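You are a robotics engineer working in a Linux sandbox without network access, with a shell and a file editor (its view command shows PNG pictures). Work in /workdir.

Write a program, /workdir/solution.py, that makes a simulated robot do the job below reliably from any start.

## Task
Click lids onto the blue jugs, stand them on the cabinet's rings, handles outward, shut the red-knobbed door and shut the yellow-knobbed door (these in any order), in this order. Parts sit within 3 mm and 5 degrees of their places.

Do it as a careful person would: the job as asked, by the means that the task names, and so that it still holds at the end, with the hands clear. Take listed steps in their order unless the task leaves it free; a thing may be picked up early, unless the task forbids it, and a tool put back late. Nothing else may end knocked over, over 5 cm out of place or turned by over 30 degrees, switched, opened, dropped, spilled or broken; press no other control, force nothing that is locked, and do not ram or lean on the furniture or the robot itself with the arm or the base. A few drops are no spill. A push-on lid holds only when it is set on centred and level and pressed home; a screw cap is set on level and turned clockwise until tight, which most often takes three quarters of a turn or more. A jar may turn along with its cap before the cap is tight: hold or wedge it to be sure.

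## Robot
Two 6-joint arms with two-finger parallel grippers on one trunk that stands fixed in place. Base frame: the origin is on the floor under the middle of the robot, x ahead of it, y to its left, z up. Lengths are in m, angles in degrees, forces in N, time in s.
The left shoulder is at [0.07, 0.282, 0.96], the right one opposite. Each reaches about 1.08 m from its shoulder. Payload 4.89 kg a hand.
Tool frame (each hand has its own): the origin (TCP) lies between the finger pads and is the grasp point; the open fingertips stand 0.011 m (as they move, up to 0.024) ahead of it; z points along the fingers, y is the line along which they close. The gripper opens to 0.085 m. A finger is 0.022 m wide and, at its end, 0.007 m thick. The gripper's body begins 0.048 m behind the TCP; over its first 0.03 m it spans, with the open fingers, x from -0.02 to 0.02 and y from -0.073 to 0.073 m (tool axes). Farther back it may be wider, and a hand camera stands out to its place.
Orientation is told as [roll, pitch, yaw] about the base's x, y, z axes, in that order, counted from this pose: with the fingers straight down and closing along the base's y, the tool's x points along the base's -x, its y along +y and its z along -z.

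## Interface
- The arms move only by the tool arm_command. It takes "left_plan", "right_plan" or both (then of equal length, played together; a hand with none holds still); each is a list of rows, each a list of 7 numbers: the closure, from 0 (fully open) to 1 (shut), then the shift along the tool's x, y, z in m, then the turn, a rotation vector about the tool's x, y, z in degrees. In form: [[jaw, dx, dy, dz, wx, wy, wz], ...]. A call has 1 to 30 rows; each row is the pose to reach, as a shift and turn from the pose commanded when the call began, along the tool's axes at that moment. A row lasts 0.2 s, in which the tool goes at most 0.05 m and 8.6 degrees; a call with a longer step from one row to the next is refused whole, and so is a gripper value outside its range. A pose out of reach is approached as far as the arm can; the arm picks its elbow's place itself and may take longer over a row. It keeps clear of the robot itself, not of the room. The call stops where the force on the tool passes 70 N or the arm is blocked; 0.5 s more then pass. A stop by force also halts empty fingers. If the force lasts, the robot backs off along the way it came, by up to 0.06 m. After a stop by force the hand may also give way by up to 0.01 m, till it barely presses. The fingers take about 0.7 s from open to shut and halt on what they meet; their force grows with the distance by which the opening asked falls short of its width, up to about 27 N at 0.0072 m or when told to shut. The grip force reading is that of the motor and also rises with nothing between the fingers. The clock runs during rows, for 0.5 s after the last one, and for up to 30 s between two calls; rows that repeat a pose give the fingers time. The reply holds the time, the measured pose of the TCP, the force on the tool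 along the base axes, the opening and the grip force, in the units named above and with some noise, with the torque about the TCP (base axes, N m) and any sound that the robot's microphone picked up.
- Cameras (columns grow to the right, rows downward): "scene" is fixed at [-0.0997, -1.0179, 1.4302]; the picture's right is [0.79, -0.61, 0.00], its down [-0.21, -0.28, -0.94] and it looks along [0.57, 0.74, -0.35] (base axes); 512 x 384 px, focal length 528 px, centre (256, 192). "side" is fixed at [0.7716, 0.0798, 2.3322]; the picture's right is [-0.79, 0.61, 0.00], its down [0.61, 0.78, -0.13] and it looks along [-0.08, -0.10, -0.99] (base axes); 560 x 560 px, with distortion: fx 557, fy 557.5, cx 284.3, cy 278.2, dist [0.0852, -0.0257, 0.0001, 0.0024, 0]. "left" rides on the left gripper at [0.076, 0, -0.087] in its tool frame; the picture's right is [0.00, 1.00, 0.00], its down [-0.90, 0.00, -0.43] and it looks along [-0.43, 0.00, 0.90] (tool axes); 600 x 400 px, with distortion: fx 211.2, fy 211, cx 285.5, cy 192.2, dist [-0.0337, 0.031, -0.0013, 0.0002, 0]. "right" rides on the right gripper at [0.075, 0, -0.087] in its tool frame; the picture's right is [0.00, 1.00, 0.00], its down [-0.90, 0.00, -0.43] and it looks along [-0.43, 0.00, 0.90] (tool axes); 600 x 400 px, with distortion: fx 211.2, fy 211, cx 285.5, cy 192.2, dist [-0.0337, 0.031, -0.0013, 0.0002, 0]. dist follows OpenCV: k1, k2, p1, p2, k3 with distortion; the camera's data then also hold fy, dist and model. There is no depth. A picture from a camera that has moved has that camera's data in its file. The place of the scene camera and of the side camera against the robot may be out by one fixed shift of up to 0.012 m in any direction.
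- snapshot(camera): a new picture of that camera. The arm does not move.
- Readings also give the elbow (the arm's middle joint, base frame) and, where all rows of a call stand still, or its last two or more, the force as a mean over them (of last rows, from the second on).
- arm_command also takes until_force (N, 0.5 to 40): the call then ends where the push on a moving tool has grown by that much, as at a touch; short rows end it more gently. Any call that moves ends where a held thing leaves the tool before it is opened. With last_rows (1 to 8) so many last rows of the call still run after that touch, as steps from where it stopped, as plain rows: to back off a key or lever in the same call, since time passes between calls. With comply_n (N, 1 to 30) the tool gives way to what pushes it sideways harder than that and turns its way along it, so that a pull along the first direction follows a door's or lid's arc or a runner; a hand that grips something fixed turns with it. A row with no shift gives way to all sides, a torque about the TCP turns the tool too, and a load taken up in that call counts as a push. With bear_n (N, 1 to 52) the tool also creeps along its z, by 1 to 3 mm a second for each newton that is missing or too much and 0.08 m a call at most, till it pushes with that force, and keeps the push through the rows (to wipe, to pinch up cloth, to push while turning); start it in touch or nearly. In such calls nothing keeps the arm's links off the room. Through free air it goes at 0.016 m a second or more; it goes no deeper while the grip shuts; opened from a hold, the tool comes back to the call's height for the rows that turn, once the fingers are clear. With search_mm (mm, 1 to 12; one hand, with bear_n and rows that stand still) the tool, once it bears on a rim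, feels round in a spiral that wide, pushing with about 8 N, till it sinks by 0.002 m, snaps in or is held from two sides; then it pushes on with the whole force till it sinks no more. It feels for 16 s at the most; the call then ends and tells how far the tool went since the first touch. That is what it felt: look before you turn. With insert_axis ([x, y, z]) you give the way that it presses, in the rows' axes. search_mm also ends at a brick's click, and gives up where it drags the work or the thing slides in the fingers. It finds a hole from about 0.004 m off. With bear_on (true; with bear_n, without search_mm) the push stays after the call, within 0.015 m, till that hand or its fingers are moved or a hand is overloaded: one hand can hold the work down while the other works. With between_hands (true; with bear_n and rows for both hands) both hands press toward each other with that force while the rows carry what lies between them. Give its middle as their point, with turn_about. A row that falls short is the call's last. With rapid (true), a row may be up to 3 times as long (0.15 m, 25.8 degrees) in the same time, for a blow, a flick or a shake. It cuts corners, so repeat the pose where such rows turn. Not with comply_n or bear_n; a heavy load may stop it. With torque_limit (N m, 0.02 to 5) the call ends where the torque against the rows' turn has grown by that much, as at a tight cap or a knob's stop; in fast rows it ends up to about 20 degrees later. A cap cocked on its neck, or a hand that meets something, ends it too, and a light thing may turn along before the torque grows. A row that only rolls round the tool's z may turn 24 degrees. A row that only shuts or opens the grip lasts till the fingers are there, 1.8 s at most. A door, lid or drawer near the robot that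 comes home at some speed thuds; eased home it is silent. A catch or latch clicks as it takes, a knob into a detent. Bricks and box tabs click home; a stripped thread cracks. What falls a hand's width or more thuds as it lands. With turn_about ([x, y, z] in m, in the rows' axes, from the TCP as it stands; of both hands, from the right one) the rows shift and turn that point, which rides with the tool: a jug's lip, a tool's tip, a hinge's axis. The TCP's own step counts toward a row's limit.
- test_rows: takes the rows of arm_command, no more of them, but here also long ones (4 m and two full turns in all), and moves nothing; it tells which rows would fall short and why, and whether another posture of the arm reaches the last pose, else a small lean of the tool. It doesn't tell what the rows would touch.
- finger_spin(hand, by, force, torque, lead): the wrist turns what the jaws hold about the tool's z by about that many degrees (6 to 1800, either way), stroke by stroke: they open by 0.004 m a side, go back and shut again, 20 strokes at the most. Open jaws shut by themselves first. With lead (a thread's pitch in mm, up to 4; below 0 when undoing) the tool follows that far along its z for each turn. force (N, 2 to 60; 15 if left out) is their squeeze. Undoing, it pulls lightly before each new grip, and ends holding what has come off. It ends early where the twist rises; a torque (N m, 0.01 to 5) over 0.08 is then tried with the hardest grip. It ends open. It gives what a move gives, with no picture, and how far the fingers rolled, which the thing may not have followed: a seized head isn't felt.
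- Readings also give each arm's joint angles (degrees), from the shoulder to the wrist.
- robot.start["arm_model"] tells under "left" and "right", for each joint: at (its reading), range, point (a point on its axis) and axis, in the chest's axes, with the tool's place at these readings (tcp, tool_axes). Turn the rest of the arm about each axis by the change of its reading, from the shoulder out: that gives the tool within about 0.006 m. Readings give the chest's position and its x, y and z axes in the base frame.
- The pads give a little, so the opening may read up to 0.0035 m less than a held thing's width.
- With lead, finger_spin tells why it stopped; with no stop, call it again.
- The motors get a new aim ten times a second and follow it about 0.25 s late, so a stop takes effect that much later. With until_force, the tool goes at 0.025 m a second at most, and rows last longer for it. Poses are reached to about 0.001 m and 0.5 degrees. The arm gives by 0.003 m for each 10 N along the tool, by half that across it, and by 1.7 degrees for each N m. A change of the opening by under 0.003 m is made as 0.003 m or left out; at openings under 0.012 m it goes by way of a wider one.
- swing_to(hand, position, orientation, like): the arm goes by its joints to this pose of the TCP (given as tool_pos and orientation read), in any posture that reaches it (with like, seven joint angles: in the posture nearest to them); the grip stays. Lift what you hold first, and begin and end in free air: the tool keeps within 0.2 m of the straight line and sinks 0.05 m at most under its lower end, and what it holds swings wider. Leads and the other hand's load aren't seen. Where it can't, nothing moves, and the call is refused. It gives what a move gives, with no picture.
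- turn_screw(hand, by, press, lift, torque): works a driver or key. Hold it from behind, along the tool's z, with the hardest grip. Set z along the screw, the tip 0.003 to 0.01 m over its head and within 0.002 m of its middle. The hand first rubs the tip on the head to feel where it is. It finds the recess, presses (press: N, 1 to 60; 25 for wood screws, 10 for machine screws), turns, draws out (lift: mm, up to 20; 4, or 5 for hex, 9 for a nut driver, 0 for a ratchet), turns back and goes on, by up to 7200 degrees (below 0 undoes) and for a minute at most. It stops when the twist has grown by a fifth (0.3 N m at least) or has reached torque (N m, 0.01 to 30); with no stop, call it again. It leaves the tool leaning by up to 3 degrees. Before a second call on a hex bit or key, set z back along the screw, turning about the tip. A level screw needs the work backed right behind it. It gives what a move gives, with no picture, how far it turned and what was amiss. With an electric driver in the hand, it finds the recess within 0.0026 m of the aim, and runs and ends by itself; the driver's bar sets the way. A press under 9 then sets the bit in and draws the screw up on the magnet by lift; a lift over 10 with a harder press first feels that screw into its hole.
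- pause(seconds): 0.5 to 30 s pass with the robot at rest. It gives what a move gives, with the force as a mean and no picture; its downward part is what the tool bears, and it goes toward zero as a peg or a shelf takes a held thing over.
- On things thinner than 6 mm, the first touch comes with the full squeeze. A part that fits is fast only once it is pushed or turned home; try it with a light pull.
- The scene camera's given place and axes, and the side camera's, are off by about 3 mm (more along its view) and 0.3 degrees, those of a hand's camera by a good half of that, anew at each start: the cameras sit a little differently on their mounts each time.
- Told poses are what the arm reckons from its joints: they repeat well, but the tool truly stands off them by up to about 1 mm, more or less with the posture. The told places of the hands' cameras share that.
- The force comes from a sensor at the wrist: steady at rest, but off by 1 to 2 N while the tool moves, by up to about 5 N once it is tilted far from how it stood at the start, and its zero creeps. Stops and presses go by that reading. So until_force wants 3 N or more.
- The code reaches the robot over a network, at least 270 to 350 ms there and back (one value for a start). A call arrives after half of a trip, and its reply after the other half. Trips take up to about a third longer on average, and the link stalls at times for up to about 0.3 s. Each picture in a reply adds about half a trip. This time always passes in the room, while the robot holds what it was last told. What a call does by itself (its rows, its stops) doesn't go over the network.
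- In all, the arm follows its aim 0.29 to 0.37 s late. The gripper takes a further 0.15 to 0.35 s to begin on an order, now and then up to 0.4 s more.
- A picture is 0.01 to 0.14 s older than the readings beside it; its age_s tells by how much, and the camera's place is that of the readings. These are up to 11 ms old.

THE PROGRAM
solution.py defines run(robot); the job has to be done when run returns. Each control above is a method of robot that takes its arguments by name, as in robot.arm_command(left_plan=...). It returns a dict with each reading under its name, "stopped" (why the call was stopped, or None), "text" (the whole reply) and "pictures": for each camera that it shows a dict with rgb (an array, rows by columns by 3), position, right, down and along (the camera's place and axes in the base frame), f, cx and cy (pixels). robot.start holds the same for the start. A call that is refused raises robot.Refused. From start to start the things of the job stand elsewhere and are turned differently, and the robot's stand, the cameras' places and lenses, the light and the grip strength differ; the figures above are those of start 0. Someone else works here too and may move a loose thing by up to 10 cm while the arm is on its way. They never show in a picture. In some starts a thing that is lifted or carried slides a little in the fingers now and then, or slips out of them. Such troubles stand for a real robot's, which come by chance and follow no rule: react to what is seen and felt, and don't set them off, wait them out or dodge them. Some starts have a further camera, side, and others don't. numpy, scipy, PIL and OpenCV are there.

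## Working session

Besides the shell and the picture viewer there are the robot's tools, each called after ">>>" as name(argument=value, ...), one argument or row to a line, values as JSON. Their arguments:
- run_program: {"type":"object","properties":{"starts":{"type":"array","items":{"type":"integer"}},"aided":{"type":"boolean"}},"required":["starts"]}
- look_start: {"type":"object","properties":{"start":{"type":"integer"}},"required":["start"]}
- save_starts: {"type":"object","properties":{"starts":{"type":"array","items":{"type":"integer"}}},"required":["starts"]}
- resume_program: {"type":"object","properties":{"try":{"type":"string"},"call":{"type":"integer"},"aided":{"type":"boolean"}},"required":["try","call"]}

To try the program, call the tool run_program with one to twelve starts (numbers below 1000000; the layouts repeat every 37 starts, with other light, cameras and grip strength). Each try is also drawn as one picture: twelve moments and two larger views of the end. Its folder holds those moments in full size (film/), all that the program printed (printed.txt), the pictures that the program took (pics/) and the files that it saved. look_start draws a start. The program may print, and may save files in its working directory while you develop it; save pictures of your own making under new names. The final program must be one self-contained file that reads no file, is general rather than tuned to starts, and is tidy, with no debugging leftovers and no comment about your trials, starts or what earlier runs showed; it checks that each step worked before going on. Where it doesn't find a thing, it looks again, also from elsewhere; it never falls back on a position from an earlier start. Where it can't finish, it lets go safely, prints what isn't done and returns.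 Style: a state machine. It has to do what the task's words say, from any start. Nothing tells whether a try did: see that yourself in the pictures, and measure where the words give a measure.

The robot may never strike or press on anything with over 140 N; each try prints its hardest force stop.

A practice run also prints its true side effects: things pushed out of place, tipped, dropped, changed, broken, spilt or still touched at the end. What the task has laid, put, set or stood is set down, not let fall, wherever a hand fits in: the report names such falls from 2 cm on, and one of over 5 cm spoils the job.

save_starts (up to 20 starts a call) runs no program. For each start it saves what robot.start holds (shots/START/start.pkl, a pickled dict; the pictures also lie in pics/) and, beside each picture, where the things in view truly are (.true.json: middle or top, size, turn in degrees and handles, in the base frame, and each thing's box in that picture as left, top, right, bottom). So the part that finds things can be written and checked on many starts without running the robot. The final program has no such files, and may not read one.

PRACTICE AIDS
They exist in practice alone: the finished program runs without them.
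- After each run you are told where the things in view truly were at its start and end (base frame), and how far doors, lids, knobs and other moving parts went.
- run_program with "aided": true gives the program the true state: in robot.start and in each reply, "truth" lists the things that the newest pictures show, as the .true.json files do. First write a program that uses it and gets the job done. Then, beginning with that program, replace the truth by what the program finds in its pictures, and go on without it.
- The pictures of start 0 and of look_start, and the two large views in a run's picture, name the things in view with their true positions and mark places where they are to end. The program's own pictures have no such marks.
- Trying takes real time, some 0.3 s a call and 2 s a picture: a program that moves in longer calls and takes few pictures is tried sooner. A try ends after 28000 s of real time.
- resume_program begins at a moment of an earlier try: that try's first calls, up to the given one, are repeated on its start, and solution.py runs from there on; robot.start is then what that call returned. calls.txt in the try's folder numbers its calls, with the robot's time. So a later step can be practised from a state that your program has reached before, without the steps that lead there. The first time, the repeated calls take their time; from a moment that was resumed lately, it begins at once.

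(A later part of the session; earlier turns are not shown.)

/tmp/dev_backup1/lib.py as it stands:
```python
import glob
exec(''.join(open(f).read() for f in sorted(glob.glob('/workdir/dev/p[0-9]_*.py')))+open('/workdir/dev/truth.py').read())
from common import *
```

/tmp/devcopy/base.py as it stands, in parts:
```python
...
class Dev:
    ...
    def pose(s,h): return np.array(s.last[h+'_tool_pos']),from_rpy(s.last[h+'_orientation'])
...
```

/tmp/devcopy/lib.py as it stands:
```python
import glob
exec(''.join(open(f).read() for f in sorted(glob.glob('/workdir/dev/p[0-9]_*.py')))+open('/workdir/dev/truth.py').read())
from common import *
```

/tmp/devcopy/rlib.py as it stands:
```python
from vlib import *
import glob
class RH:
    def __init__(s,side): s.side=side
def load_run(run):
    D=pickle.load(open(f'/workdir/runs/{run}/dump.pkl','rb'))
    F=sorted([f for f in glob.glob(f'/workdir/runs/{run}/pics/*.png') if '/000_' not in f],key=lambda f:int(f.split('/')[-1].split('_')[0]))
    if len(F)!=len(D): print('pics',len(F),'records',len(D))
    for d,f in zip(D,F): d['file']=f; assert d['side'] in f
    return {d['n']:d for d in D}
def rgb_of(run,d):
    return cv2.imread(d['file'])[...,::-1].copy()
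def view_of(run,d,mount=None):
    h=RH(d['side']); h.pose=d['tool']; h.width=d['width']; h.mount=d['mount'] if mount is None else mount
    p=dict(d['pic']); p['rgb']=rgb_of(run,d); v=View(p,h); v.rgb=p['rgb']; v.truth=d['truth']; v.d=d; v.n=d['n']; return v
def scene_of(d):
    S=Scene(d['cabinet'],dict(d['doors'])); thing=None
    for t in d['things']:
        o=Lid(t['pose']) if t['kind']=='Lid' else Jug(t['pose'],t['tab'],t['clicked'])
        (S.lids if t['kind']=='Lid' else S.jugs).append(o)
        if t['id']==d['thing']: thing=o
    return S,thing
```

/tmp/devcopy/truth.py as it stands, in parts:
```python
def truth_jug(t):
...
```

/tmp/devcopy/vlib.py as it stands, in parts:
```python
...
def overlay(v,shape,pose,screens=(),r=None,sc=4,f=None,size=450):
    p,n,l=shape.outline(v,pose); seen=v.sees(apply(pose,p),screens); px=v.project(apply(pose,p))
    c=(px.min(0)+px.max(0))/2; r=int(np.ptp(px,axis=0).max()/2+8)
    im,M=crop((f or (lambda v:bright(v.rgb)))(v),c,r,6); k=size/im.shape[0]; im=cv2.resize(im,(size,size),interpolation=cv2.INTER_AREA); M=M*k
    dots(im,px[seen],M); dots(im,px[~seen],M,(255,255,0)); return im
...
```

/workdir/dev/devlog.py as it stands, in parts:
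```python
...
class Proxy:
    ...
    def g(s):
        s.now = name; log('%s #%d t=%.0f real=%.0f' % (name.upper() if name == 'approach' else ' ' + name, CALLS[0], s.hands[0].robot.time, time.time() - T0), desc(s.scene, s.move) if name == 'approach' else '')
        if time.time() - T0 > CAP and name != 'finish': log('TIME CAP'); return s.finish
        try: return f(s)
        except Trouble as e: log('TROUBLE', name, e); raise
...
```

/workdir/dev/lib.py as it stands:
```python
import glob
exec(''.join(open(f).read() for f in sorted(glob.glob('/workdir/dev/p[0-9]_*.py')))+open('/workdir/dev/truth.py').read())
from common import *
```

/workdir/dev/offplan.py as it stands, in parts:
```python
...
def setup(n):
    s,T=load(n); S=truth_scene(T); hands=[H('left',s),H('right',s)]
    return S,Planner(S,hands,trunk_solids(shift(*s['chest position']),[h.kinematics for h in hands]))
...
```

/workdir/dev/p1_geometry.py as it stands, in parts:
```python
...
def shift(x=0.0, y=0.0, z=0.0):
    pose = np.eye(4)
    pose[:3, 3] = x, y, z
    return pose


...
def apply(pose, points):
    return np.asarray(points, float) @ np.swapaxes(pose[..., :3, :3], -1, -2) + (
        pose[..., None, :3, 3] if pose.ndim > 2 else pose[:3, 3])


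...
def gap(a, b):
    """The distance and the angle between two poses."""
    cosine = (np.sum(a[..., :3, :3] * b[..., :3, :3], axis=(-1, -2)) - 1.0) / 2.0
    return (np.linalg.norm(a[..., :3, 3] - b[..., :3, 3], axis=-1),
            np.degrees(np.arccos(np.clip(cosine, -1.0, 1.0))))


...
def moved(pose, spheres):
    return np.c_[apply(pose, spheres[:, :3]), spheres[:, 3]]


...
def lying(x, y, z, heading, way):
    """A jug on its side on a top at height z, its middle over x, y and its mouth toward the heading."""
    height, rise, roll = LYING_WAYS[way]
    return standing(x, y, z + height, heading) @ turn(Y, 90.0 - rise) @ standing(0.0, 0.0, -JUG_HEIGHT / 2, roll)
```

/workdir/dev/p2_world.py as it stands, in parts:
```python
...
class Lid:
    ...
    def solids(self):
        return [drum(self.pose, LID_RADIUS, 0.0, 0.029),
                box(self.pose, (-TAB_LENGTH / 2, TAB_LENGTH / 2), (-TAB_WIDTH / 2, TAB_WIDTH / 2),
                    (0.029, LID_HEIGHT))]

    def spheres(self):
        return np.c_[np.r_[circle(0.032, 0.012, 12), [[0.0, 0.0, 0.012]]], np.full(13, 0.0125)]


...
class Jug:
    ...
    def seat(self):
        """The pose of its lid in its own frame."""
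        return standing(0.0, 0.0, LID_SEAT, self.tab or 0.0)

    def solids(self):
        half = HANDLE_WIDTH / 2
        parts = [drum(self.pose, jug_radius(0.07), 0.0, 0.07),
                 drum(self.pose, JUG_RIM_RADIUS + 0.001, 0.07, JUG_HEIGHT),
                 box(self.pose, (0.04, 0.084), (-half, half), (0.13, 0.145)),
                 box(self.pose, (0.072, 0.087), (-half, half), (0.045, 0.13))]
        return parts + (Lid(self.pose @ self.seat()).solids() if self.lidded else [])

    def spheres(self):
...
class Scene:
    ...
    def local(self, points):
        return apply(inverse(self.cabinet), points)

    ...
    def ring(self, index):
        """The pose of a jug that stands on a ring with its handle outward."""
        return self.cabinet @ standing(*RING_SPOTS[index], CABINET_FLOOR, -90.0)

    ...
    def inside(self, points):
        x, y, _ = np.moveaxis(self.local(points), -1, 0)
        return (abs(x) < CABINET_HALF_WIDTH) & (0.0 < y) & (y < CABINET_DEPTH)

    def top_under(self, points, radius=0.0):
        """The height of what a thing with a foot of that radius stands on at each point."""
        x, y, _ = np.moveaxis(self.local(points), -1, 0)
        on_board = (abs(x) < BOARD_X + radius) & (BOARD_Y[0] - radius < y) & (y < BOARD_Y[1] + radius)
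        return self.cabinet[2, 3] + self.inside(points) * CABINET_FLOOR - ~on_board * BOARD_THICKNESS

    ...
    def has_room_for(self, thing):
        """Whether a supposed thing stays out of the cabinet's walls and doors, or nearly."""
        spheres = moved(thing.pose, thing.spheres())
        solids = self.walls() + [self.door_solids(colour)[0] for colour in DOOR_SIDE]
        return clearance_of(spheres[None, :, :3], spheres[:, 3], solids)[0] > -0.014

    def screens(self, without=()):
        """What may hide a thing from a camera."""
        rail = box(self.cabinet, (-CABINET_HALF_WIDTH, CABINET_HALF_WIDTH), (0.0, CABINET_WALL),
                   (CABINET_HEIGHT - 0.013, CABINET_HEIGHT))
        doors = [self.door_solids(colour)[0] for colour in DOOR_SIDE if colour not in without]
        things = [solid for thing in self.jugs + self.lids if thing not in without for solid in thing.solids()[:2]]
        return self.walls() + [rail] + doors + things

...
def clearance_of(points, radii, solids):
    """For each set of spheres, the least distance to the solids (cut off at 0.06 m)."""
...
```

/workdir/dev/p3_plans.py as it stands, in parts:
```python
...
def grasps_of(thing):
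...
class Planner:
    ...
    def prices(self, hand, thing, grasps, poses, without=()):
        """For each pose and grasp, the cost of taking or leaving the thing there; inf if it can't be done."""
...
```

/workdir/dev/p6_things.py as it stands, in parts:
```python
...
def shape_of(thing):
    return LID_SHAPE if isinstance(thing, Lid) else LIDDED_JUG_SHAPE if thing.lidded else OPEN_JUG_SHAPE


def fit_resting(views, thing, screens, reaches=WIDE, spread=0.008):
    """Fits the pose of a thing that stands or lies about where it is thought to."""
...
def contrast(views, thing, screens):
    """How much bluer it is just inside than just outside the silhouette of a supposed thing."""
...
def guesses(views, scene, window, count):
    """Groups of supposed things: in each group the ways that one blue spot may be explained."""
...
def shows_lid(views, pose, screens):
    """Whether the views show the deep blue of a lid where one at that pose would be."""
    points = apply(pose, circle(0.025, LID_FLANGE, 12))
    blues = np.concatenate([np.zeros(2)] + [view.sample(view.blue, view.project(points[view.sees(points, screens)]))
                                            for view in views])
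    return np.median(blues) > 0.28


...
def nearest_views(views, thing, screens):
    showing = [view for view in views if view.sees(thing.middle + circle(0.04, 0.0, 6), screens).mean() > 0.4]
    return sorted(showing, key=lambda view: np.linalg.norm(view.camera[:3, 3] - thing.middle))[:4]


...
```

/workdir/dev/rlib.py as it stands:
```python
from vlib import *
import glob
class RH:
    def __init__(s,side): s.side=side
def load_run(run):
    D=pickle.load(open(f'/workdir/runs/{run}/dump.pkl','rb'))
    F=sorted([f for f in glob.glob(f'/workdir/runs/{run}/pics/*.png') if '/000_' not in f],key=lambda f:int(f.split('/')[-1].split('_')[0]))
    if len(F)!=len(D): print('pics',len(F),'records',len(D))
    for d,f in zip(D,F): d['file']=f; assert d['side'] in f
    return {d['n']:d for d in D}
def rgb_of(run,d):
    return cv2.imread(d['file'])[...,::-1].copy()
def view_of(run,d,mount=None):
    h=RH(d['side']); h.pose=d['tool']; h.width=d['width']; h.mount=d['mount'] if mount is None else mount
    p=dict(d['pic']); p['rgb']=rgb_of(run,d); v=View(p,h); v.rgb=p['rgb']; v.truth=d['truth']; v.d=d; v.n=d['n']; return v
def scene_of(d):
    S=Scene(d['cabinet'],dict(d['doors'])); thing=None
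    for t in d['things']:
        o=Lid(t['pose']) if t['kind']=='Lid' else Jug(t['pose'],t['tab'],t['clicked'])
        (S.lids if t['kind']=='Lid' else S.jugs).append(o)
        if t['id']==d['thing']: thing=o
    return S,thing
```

```bash
cd /workdir/dev; L=../runs/018_start82/log.txt; n=$(grep -n "#285 r" $L | cut -d: -f1); grep -n "" $L | sed -n "$((n-8)),$((n+22))p" | grep -v "door \(red\|yellow\)" | cut -c1-170; echo ...; tail -n +$((n+22)) $L | grep -A5 "APPROACH.*\(body\|flat\)\|TROUBLE" | grep -v "door \(red\|yellow\)\|survey\|recover\|kept.*tilt 0/0" | cut -c1-170 | tail -48; for r in ../runs/01[78]_*; do grep -A12 "APPROACH.* rim" $r/log.txt | grep -o "rim [0-9]*>[0-9]*\|held.* w [0-9.]*" | sed 's/held.* w/w/' | tr '\n' ' '; done
```

```text
161:    lowered to -0.5
162:    locate #272 Jug n1 sup 0.90/0.90 cnt 191 moved [ 0.7 -0.   0. ] 0.1deg err [ 0.6 -1.2 -1.6] [-0.7 -1.6 -1.1] dyaw -1 tilt 0/0
163: choose #272 t=600 real=800 
164:APPROACH #272 t=600 real=816 right Jug shelve 65>65 (-0.37,-0.06)>(-0.11,0.09)  c2.6
165:    locate #277 Jug n1 sup 0.93/0.93 cnt 204 moved [-1.1  0.6  0. ] 0.4deg err [-0.4 -0.6 -1.6] [-1.3 -1.4 -1.1] dyaw -0 tilt 0/0
166:    locate #280 Jug n2 sup 0.84/0.78 cnt 158 moved [-0.2 -0.1  0. ] 0.1deg err [-0.5 -0.7 -1.6] [-1.4 -1.5 -1.1] dyaw -0 tilt 0/0
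167: take #281 t=630 real=837 
168:    locate #283 Jug n1 sup 0.72/0.72 cnt 141 moved [1.2 1.7 0. ] 0.0deg err [ 0.6  1.  -1.6] [-0.3  0.2 -1.1] dyaw -0 tilt 0/0
169:      #285 r stop='stopped in row 5 (right hand): the held thing left the tool; the commanded pose is now the measured one' F=[-0.1  2.  -0.8] w=0.0000 [] [458.7 253.
170:TROUBLE take the right arm was stopped: stopped in row 5 (right hand): the held thing left the tool; the commanded pose is now the measured one
171: recover #285 t=638 real=843 
172: survey #290 t=653 real=852 
175:  stock from 8 views; doors {'red': 91.20299590675363, 'yellow': 110.17016139306992} cabinet [815.5  86.2 720.9] -45.0 [([0.685, 0.216, 0.722], 91.2), ([0.944, -0.043
176:     Jug [ 0.2 93.4 10.2] kept 54.12985706955925 True err [-0.9 -1.5 -1.5] [-1.2 -1.9 -1. ] dyaw 0 tilt 0/0
177:     Jug [111.7  94.   10.2] kept 133.93028626618343 True err [ 0.4 -0.9 -1.4] [-0.9 -1.2 -0.9] dyaw 0 tilt 0/0
180:  stock from 16 views; doors {'red': 91.20299590675363, 'yellow': 110.31453248865712} cabinet [815.5  86.2 720.9] -45.0 [([0.685, 0.216, 0.722], 91.2), ([0.944, -0.04
181:     Jug [ 0.9 93.3 10.2] kept 54.12985706955925 True err [-0.5 -2.  -1.5] [-1.1 -2.1 -1. ] dyaw -0 tilt 0/0
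182:     Jug [111.6  92.8  10.2] kept 133.93028626618343 True err [-0.3 -1.9 -1.4] [-0.7 -3.1 -0.9] dyaw 1 tilt 0/0
183:     Jug [-298.8 -254.1   36.7]  -118.42351617812736 True err [-15.5  26.6  -2.9] [-79.5 117.2 -12.4] dyaw 16 tilt 85/87
184: choose #329 t=748 real=1009 
185:APPROACH #329 t=748 real=1021 left Jug flat 41>35 (-0.30,-0.25)>(-0.32,-0.15) lie c4.8
186:    locate #333 Jug n1 sup 0.59/0.60 cnt 208 moved [-3.  -2.4 -0.5] 2.3deg err [-18.6  24.3  -2.9] [-81.7 114.1 -14.1] dyaw 17 tilt 85/86
187:    locate #336 Jug n2 sup 0.54/0.53 cnt 259 moved [ 0.8 -0.1 -1. ] 1.7deg err [-18.2  24.7  -1.9] [-81.4 115.3 -11.6] dyaw 20 tilt 85/85
188: take #337 t=785 real=1051 
189:      #338 l stop='touch' F=[-1.1 -3.8  2.7] w=0.0316 [] 
190:    feel left 24.0
191:TROUBLE take the fingers met something on their way in
...
TROUBLE take the fingers met something on their way in
  stock from 8 views; doors {'red': 91.12347241608441, 'yellow': 110.12942463463389} cabinet [815.5  86.2 720.9] -45.0 [([0.685, 0.216, 0.722], 91.2), ([0.944, -0.043, 0.
--
APPROACH #361 t=835 real=1140 right Jug flat 35>24 (-0.30,-0.26)>(-0.32,-0.15) lie c5.2
    locate #366 Jug n1 sup 0.59/0.58 cnt 201 moved [ 0.1 -0.9  0.4] 2.9deg err [-18.1  23.7  -3.3] [-79.5 112.7 -16.2] dyaw 18 tilt 85/85
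    locate #369 Jug n2 sup 0.50/0.52 cnt 239 moved [0.3 0.2 1.8] 4.3deg err [-17.3  23.3  -2.6] [-76.7 110.1 -19.1] dyaw 17 tilt 85/85
 take #370 t=873 real=1169 
      #371 r stop='touch' F=[-0.2  0.1 -1. ] w=0.0316 [] 
    feel left 38.5
TROUBLE take the fingers met something on their way in
  stock from 8 views; doors {'red': 91.03841113695795, 'yellow': 109.9888939664192} cabinet [815.5  86.2 720.9] -45.0 [([0.685, 0.216, 0.722], 91.2), ([0.944, -0.043, 0.7
--
APPROACH #395 t=927 real=1235 left Jug body 46>24 (-0.30,-0.26)>(-0.32,-0.15) lie c6.7
    locate #400 Jug n1 sup 0.65/0.64 cnt 212 moved [ 0.6  0.4 -1. ] 1.9deg err [-16.7  23.8  -5.6] [-75.  109.5 -23.7] dyaw 17 tilt 85/85
    locate #403 Jug n2 sup 0.60/0.73 cnt 123 moved [-1.4  0.4  2.5] 1.4deg err [-17.5  23.5  -4.7] [-76.  108.8 -23.3] dyaw 15 tilt 85/86
 take #404 t=964 real=1260 
    locate #406 Jug n1 sup 0.70/0.70 cnt 51 moved [ 1.2 -0.1 -0.7] 2.2deg err [-15.9  23.   -5.7] [-73.1 106.9 -26. ] dyaw 15 tilt 85/86
    held #409 Jug sup 0.36 cnt 58 w 0.0772 moved [-0.8  0.2 -1.2] 0.6deg err [-19.7  24.8  -6.6] [-77.9 108.8 -25.3] dyaw 16 tilt 85/86
--
APPROACH #419 t=988 real=1292 left Jug flat 36>35 (-0.31,-0.15)>(-0.32,-0.07) lie c6.3
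    locate #422 Jug n1 sup 0.58/0.60 cnt 216 moved [-0.6  0.2 -3. ] 4.3deg err [-26.2  17.8  -1.5] [-118.5   80.7   -5.9] dyaw 18 tilt 86/85
    locate #425 Jug n2 sup 0.52/0.49 cnt 255 moved [-0.1  0.1  0.7] 1.1deg err [-26.3  17.8  -0.5] [-119.1   81.    -3.9] dyaw 18 tilt 86/85
 take #426 t=1004 real=1305 
      #427 l stop='touch' F=[-1.4 -2.8  1.9] w=0.0325 [] 
    feel left 10.7
TROUBLE take the fingers met something on their way in
  stock from 8 views; doors {'red': 90.98348053096723, 'yellow': 110.28503401780269} cabinet [815.5  86.2 720.9] -45.0 [([0.685, 0.216, 0.722], 91.0), ([0.944, -0.043, 0.
--
APPROACH #448 t=1051 real=1366 left Jug body 14>4 (-0.31,-0.15)>(-0.25,0.08) lie c7.1
    locate #453 Jug n1 sup 0.59/0.60 cnt 203 moved [ 1.  -0.3 -2.3] 1.1deg err [-24.   17.6  -5.6] [-111.5   77.9  -18.5] dyaw 15 tilt 86/85
    locate #455 Jug n2 sup 0.46/0.42 cnt 268 moved [-0.4 -0.   0.5] 0.3deg err [-24.4  17.6  -5.4] [-112.1   77.8  -18.3] dyaw 15 tilt 86/86
 take #456 t=1086 real=1392 
    locate #458 Jug n1 sup 0.21/0.23 cnt 126 moved [-1.   3.9  1.1] 2.1deg err [-23.1  20.5  -3.7] [-109.2   82.   -16. ] dyaw 13 tilt 86/85
TROUBLE take a jug is not where it was
  stock from 8 views; doors {'red': 91.05505127293262, 'yellow': 110.14231860439567} cabinet [815.5  86.2 720.9] -45.0 [([0.685, 0.216, 0.722], 91.0), ([0.944, -0.043, 0.
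--
APPROACH #481 t=1140 real=1454 left Jug body 5>4 (-0.31,-0.15)>(-0.32,-0.01) lie c7.9
    locate #486 Jug n1 sup 0.87/0.88 cnt 223 moved [ 0.1  0.1 -3.8] 1.0deg err [ 0.6  0.6 -3.2] [ 1.4  0.1 -2.1] dyaw -4 tilt 86/85
    locate #488 Jug n2 sup 0.87/0.92 cnt 153 moved [ 0.1 -0.2  1.4] 0.6deg err [ 0.5  0.5 -2.6] [ 1.3  0.1 -1.6] dyaw -2 tilt 86/85
 take #489 t=1172 real=1480 
    locate #491 Jug n1 sup 0.94/0.94 cnt 46 moved [-0.4 -0.1  3.6] 1.2deg err [ 0.1  0.5 -0.4] [ 0.7 -0.4  0.5] dyaw 1 tilt 86/86
    held #494 Jug sup 0.96 cnt 51 w 0.0769 moved [ 0.5 -0.5  3.6] 1.5deg err [-0.6 -0.5 -0.6] [ 0.  -0.9 -1.1] dyaw 2 tilt 86/87
rim 86>0 w 0.0048 w 0.0048 rim 84>0 w 0.0046 w 0.0046 rim 68>15 w 0.0053 w 0.0053 rim 45>45 rim 45>45 rim 45>45 rim 30>30 rim 45>45 w 0.0077 rim 86>0 w 0.0048 w 0.0048 
```

View /workdir/runs/018_start82/film.png

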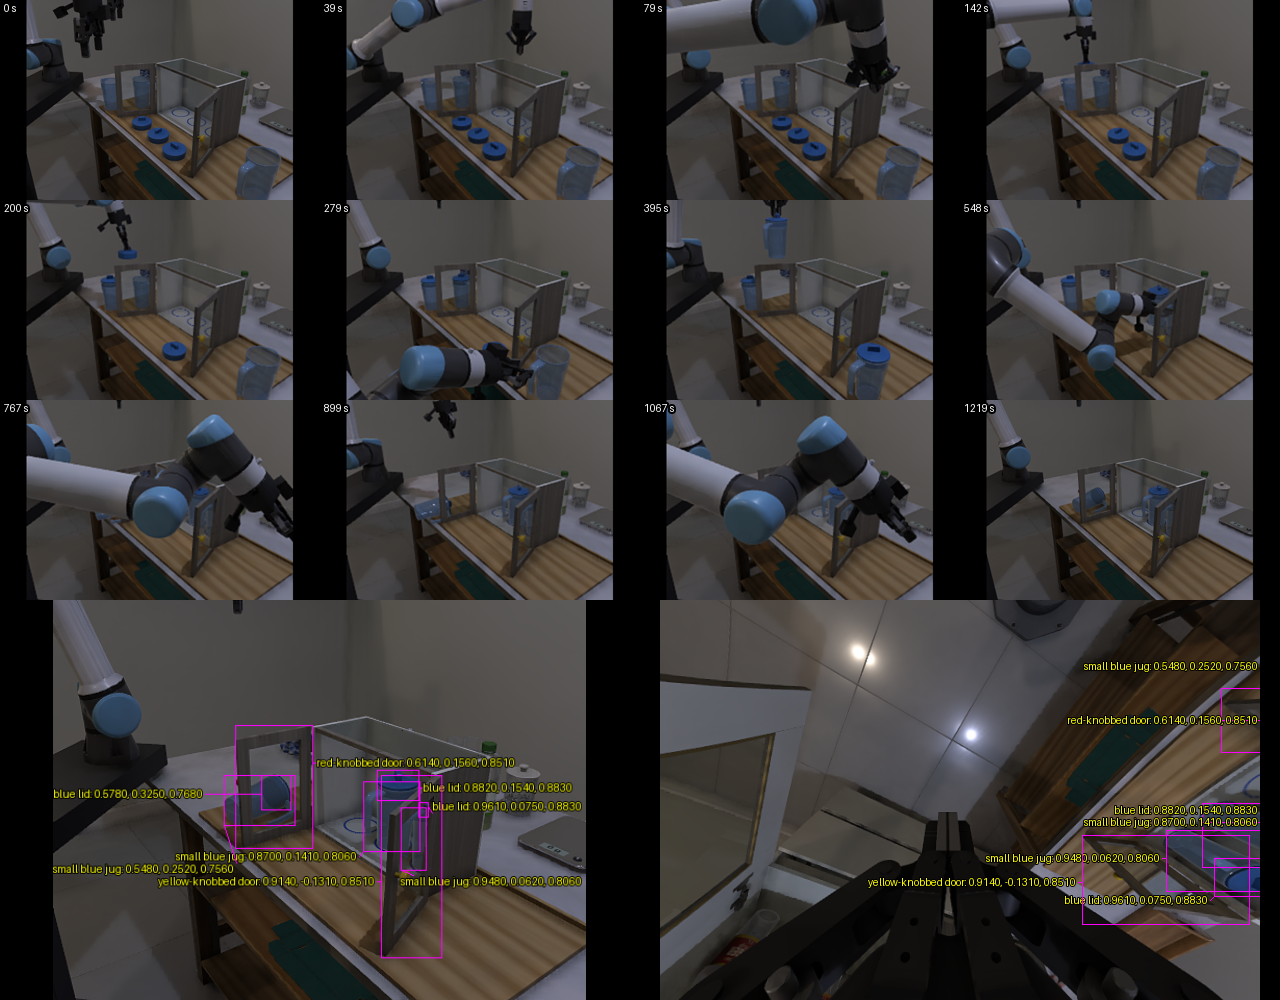

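```bash
cd /workdir/dev
cat > cover.py <<'EOF'
from offplan import *
def random_lying(S,rng,lidded):
    while True:
        u,v=rng.uniform(-0.6,0.6),rng.uniform(-0.17,0.2)
        p=apply(S.cabinet,(u,v,0)); j=Jug(lying(p[0],p[1],S.top_under(p,0.03),rng.uniform(-180,180),rng.choice(['left','right'])),rng.uniform(-90,90) if lidded else None,lidded)
        sp=moved(j.pose,j.spheres())
        if clearance_of(sp[None,:,:3],sp[:,3],[s for s in S.solids() if not s.support])[0]>0: return j,u,v
def cases(N,seed=0):
    rng=np.random.default_rng(seed)
    for k in range(N):
        n=k%37; S,P=setup(n); lidded=bool(rng.random()<0.75)
        S.jugs.pop(rng.integers(3))
        if lidded:
            S.lids=[]
            free=list(rng.permutation(3))
            for j in S.jugs:
                j.tab=rng.uniform(-90,90); j.clicked=True
                if rng.random()<0.5 or not j.upright: j.pose=S.ring(free.pop()); j.placed=True
        j,u,v=random_lying(S,rng,lidded); S.jugs.append(j)
        yield n,S,P,j,u,v
if __name__=='__main__':
    R=[]
    for n,S,P,j,u,v in cases(int(sys.argv[1])):
        G=grasps_of(j); kinds=set()
        for h in P.hands: kinds|={g.kind for g,p in zip(G,P.prices(h,j,G,j.pose)[0]) if p<np.inf}
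        d=min(np.linalg.norm((j.middle-h.kinematics.base)[:2]) for h in P.hands)
        zone='inside' if S.inside(j.middle) else 'front' if abs(u)<0.24 else 'far' if d>0.9 else 'left' if u<0 else 'right'
        R.append((zone,j.lidded,kinds))
    for z in ('left','front','inside','right','far'):
        for l in (False,True):
            r=[k for a,b,k in R if a==z and b==l]
            if r: print(z,'lidded' if l else 'open',len(r),'any %.0f%%'%(100*np.mean([bool(k) for k in r])),dict(Counter(x for k in r for x in k)))
EOF
time python3 cover.py 600
```

```text
left open 55 any 100% {'body': 49, 'rim': 42, 'flat': 43}
left lidded 174 any 98% {'flat': 136, 'body': 155}
front open 3 any 67% {'body': 1, 'rim': 1, 'flat': 1}
front lidded 82 any 100% {'flat': 59, 'body': 68}
inside open 15 any 73% {'rim': 4, 'flat': 4, 'body': 3}
inside lidded 10 any 100% {'body': 4, 'flat': 7}
right open 7 any 86% {'body': 2, 'rim': 3, 'flat': 3}
right lidded 42 any 81% {'flat': 23, 'body': 25}
far open 69 any 33% {'rim': 8, 'flat': 15, 'body': 6}
far lidded 143 any 32% {'flat': 33, 'body': 17}
real	0m35.900s
user	0m35.027s
sys	0m0.407s
```

```bash
cd /workdir/dev; cat vlib.py | head -40; cat truth.py; python3 - <<'EOF'
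from rlib import *
D=load_run('018_start82'); print([(n,d['side'][0]) for n,d in D.items() if d['state']=='survey' and 285<n<330])
EOF
```

```text
from lib import *
from view import *
import time
class FH:
    def __init__(s,side): s.side=side; s.mount=np.eye(4)
def views_of(run):
    D=pickle.load(open(f'/workdir/runs/{run}/dump.pkl','rb')); H={k:FH(k) for k in('left','right')}; V=[]
    for d in D:
        h=H[d['side']]; h.pose=d['tool']; h.width=d['width']; v=View(d['pic'],h); v.rgb=d['pic']['rgb']; v.tag=d['tag']; v.truth=d.get('truth'); v.d=d; V.append(v)
    return V,H
def start_of(run): return int(run.split('start')[1])
R8=['008_start%d'%n for n in (0,3,8,16,21,28,32,35)]
def bluepic(v): return cv2.cvtColor(np.clip(128+v.blue*400,0,255).astype(np.uint8),cv2.COLOR_GRAY2RGB)
def crop(im,c,r,sc):
    M=np.float32([[sc,0,r*sc-c[0]*sc],[0,sc,r*sc-c[1]*sc]]); return cv2.warpAffine(im,M,(2*r*sc,2*r*sc),flags=cv2.INTER_CUBIC),M
def dots(im,px,M=None,col=(255,0,0),r=1):
    if M is not None: px=px@M[:,:2].T+M[:,2]
    for p in px: cv2.circle(im,tuple(int(round(x*8)) for x in p),r*8,col,-1,cv2.LINE_AA,3)
np.set_printoptions(precision=2,suppress=True,linewidth=200)
def calibrated(run):
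    V,H=views_of(run); s,T=load(start_of(run)); S=truth_scene(T); S2=Scene(S.cabinet.copy(),dict(S.doors))
    calibrate([v for v in V if v.tag in('calib','first','survey')],S2,list(H.values()))
    return V,H,S,S2
def overlay(v,shape,pose,screens=(),r=None,sc=4,f=None,size=450):
    p,n,l=shape.outline(v,pose); seen=v.sees(apply(pose,p),screens); px=v.project(apply(pose,p))
    c=(px.min(0)+px.max(0))/2; r=int(np.ptp(px,axis=0).max()/2+8)
    im,M=crop((f or (lambda v:bright(v.rgb)))(v),c,r,6); k=size/im.shape[0]; im=cv2.resize(im,(size,size),interpolation=cv2.INTER_AREA); M=M*k
    dots(im,px[seen],M); dots(im,px[~seen],M,(255,255,0)); return im
def compare(things,S):
    out=[]; T=S.jugs+S.lids; used=set()
    for t in things:
        m=min(T,key=lambda u:np.linalg.norm(u.middle-t.middle)+(type(u)!=type(t))); d=np.linalg.norm(m.middle-t.middle)*1000
        if d<30: used.add(m)
        out.append('%s%s %.2f d%.1f%s'%('FALSE ' if d>=30 else '','L' if isinstance(t,Lid) else ('J' if t.upright else 'lyJ')+'+'*t.lidded,getattr(t,'support',0),d,'' if isinstance(t,Lid) else ' a%.0f'%gap(m.pose,t.pose)[1]))
    return ' | '.join(out)+''.join(' MISSING %s%s'%(type(m).__name__,S.local(m.middle)) for m in T if m not in used)
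def truth_jug(t):
    c=np.array(t['centre']); hp=np.array(t['handles'][0])
    if t['tilt']<30:
        h=t['yaw']-90; a=c-0.0178*turn(Z,h)[:3,0]
        return standing(a[0],a[1],round(c[2]-0.0735,4)-0.0005,h)
    best=None
    for side in LYING_WAYS:
        for h in t['yaw']-90+np.arange(-20,20,0.5):
            P=lying(0,0,0.71,h,side); cc=apply(P,[0.0178,0,0.0735]); hh=apply(P,[0.0805,0,0.093])
            e=np.linalg.norm(((hh-cc)-(hp-c)))+0.001*max(0,abs(wrap(h-(t['yaw']-90)))-15)
            if best is None or e<best[0]: best=(e,shift(*(c-cc)[:2])@P,side,h,cc[2],hh[2])
    return best[1]
def truth_scene(T):
    D={t['name']:t for t in T}
    r=np.array(D['red-knobbed door']['pivot']);y=np.array(D['yellow-knobbed door']['pivot'])
    S=Scene(standing(*((r+y)/2),round(heading_of(y-r))))
    S.doors={'red':D['red-knobbed door']['now'],'yellow':D['yellow-knobbed door']['now']}
    S.jugs=[Jug(truth_jug(t)) for t in T if t['name']=='small blue jug']
    S.lids=[Lid(standing(*t['centre'][:2],t['centre'][2]-0.023,t['yaw']+90)) for t in T if t['name']=='blue lid']
    return S
[(294, 'l'), (296, 'l'), (298, 'l'), (301, 'l'), (305, 'r'), (307, 'r'), (309, 'r'), (311, 'r'), (314, 'l'), (316, 'l'), (318, 'l'), (320, 'l'), (323, 'r'), (325, 'r'), (327, 'r'), (329, 'r')]
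```

```bash
cd /workdir/dev; cat > q14.py <<'EOF'
from rlib import *
run='018_start82'; D=load_run(run); ns=[n for n,d in D.items() if d['state']=='survey' and 285<n<330]; V=[view_of(run,D[n]) for n in ns]
S,th=scene_of(D[333]); T=[t for t in D[333]['truth'] if t['name']=='small blue jug' and t['tilt']>30][0]; print(T)
J=Jug(shift(z=0.012)@truth_jug(T),0.0); print(S.local(J.middle),S.local(apply(J.pose,[0,0,0])))
S.jugs.remove(th); scr=S.screens(); near=nearest_views(V,J,scr); print([v.n for v in near])
for name,j in (('true',J),('found',th)):
    f=fit_resting(near,j,scr); print(name,f.support,f.count,f.values,contrast(near,j,scr)); j.pose=f.pose
for VV in (V[:8],V):
  for g in guesses(VV,S,((-0.85, 0.85), (-0.2, 0.24)),7):
    if np.linalg.norm(g[0].middle-J.middle)<0.06 and not getattr(g[0],'upright',True):
        nr=nearest_views(VV,g[0],scr)
        print(len(VV),len(nr),(g[0].middle-J.middle)*1000,[('%.0f'%gap(j.pose,J.pose)[1],S.has_room_for(j),'%.3f'%contrast(nr,j,scr),shows_lid(nr,j.pose@j.seat(),scr),'%.2f'%fit_resting(nr,replace(j,tab=0.0),scr).support) for j in g])
ims=[np.hstack([overlay(v,shape_of(j),j.pose,scr,size=330) for v in near]) for j in (J,th)]
cv2.imwrite('t.png',np.vstack(ims)[...,::-1])
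EOF
python3 q14.py
```

```text
{'name': 'small blue jug', 'centre': [0.492, 0.146, 0.755], 'size': [0.09, 0.135, 0.147], 'yaw': 114.0, 'tilt': 85, 'foot_top_z': [0.681, 0.829], 'handles': [[0.543, 0.111, 0.732]]}
[-0.29 -0.18  0.04] [-0.3  -0.26  0.04]
[298, 294, 316, 314]
true 0.806742891334576 444 [ 0.   -0.   -0.    0.02 -0.03 -0.01 -0.  ] 0.09280366517042164
found 0.6184190447144641 475 [-0.   -0.    0.    0.02 -0.03  0.   -0.02] 0.06729456343689967
8 4 [18.51  2.66 -0.89] [('132', np.True_, '0.029', np.False_, '0.41'), ('5', np.False_, '0.038', np.False_, '0.85'), ('173', np.True_, '0.029', np.False_, '0.36'), ('175', np.True_, '0.030', np.False_, '0.31')]
8 3 [18.51  2.66 41.61] [('68', np.True_, '0.020', np.False_, '0.15'), ('163', np.True_, '0.021', np.False_, '0.32')]
16 4 [11.44  2.66 -0.89] [('132', np.True_, '0.042', np.False_, '0.55'), ('5', np.False_, '0.068', np.False_, '0.78'), ('173', np.True_, '0.049', np.False_, '0.32'), ('175', np.True_, '0.036', np.False_, '0.25')]
16 4 [18.51  2.66 41.61] [('68', np.True_, '0.032', np.False_, '0.16'), ('163', np.True_, '0.033', np.False_, '0.31')]
```

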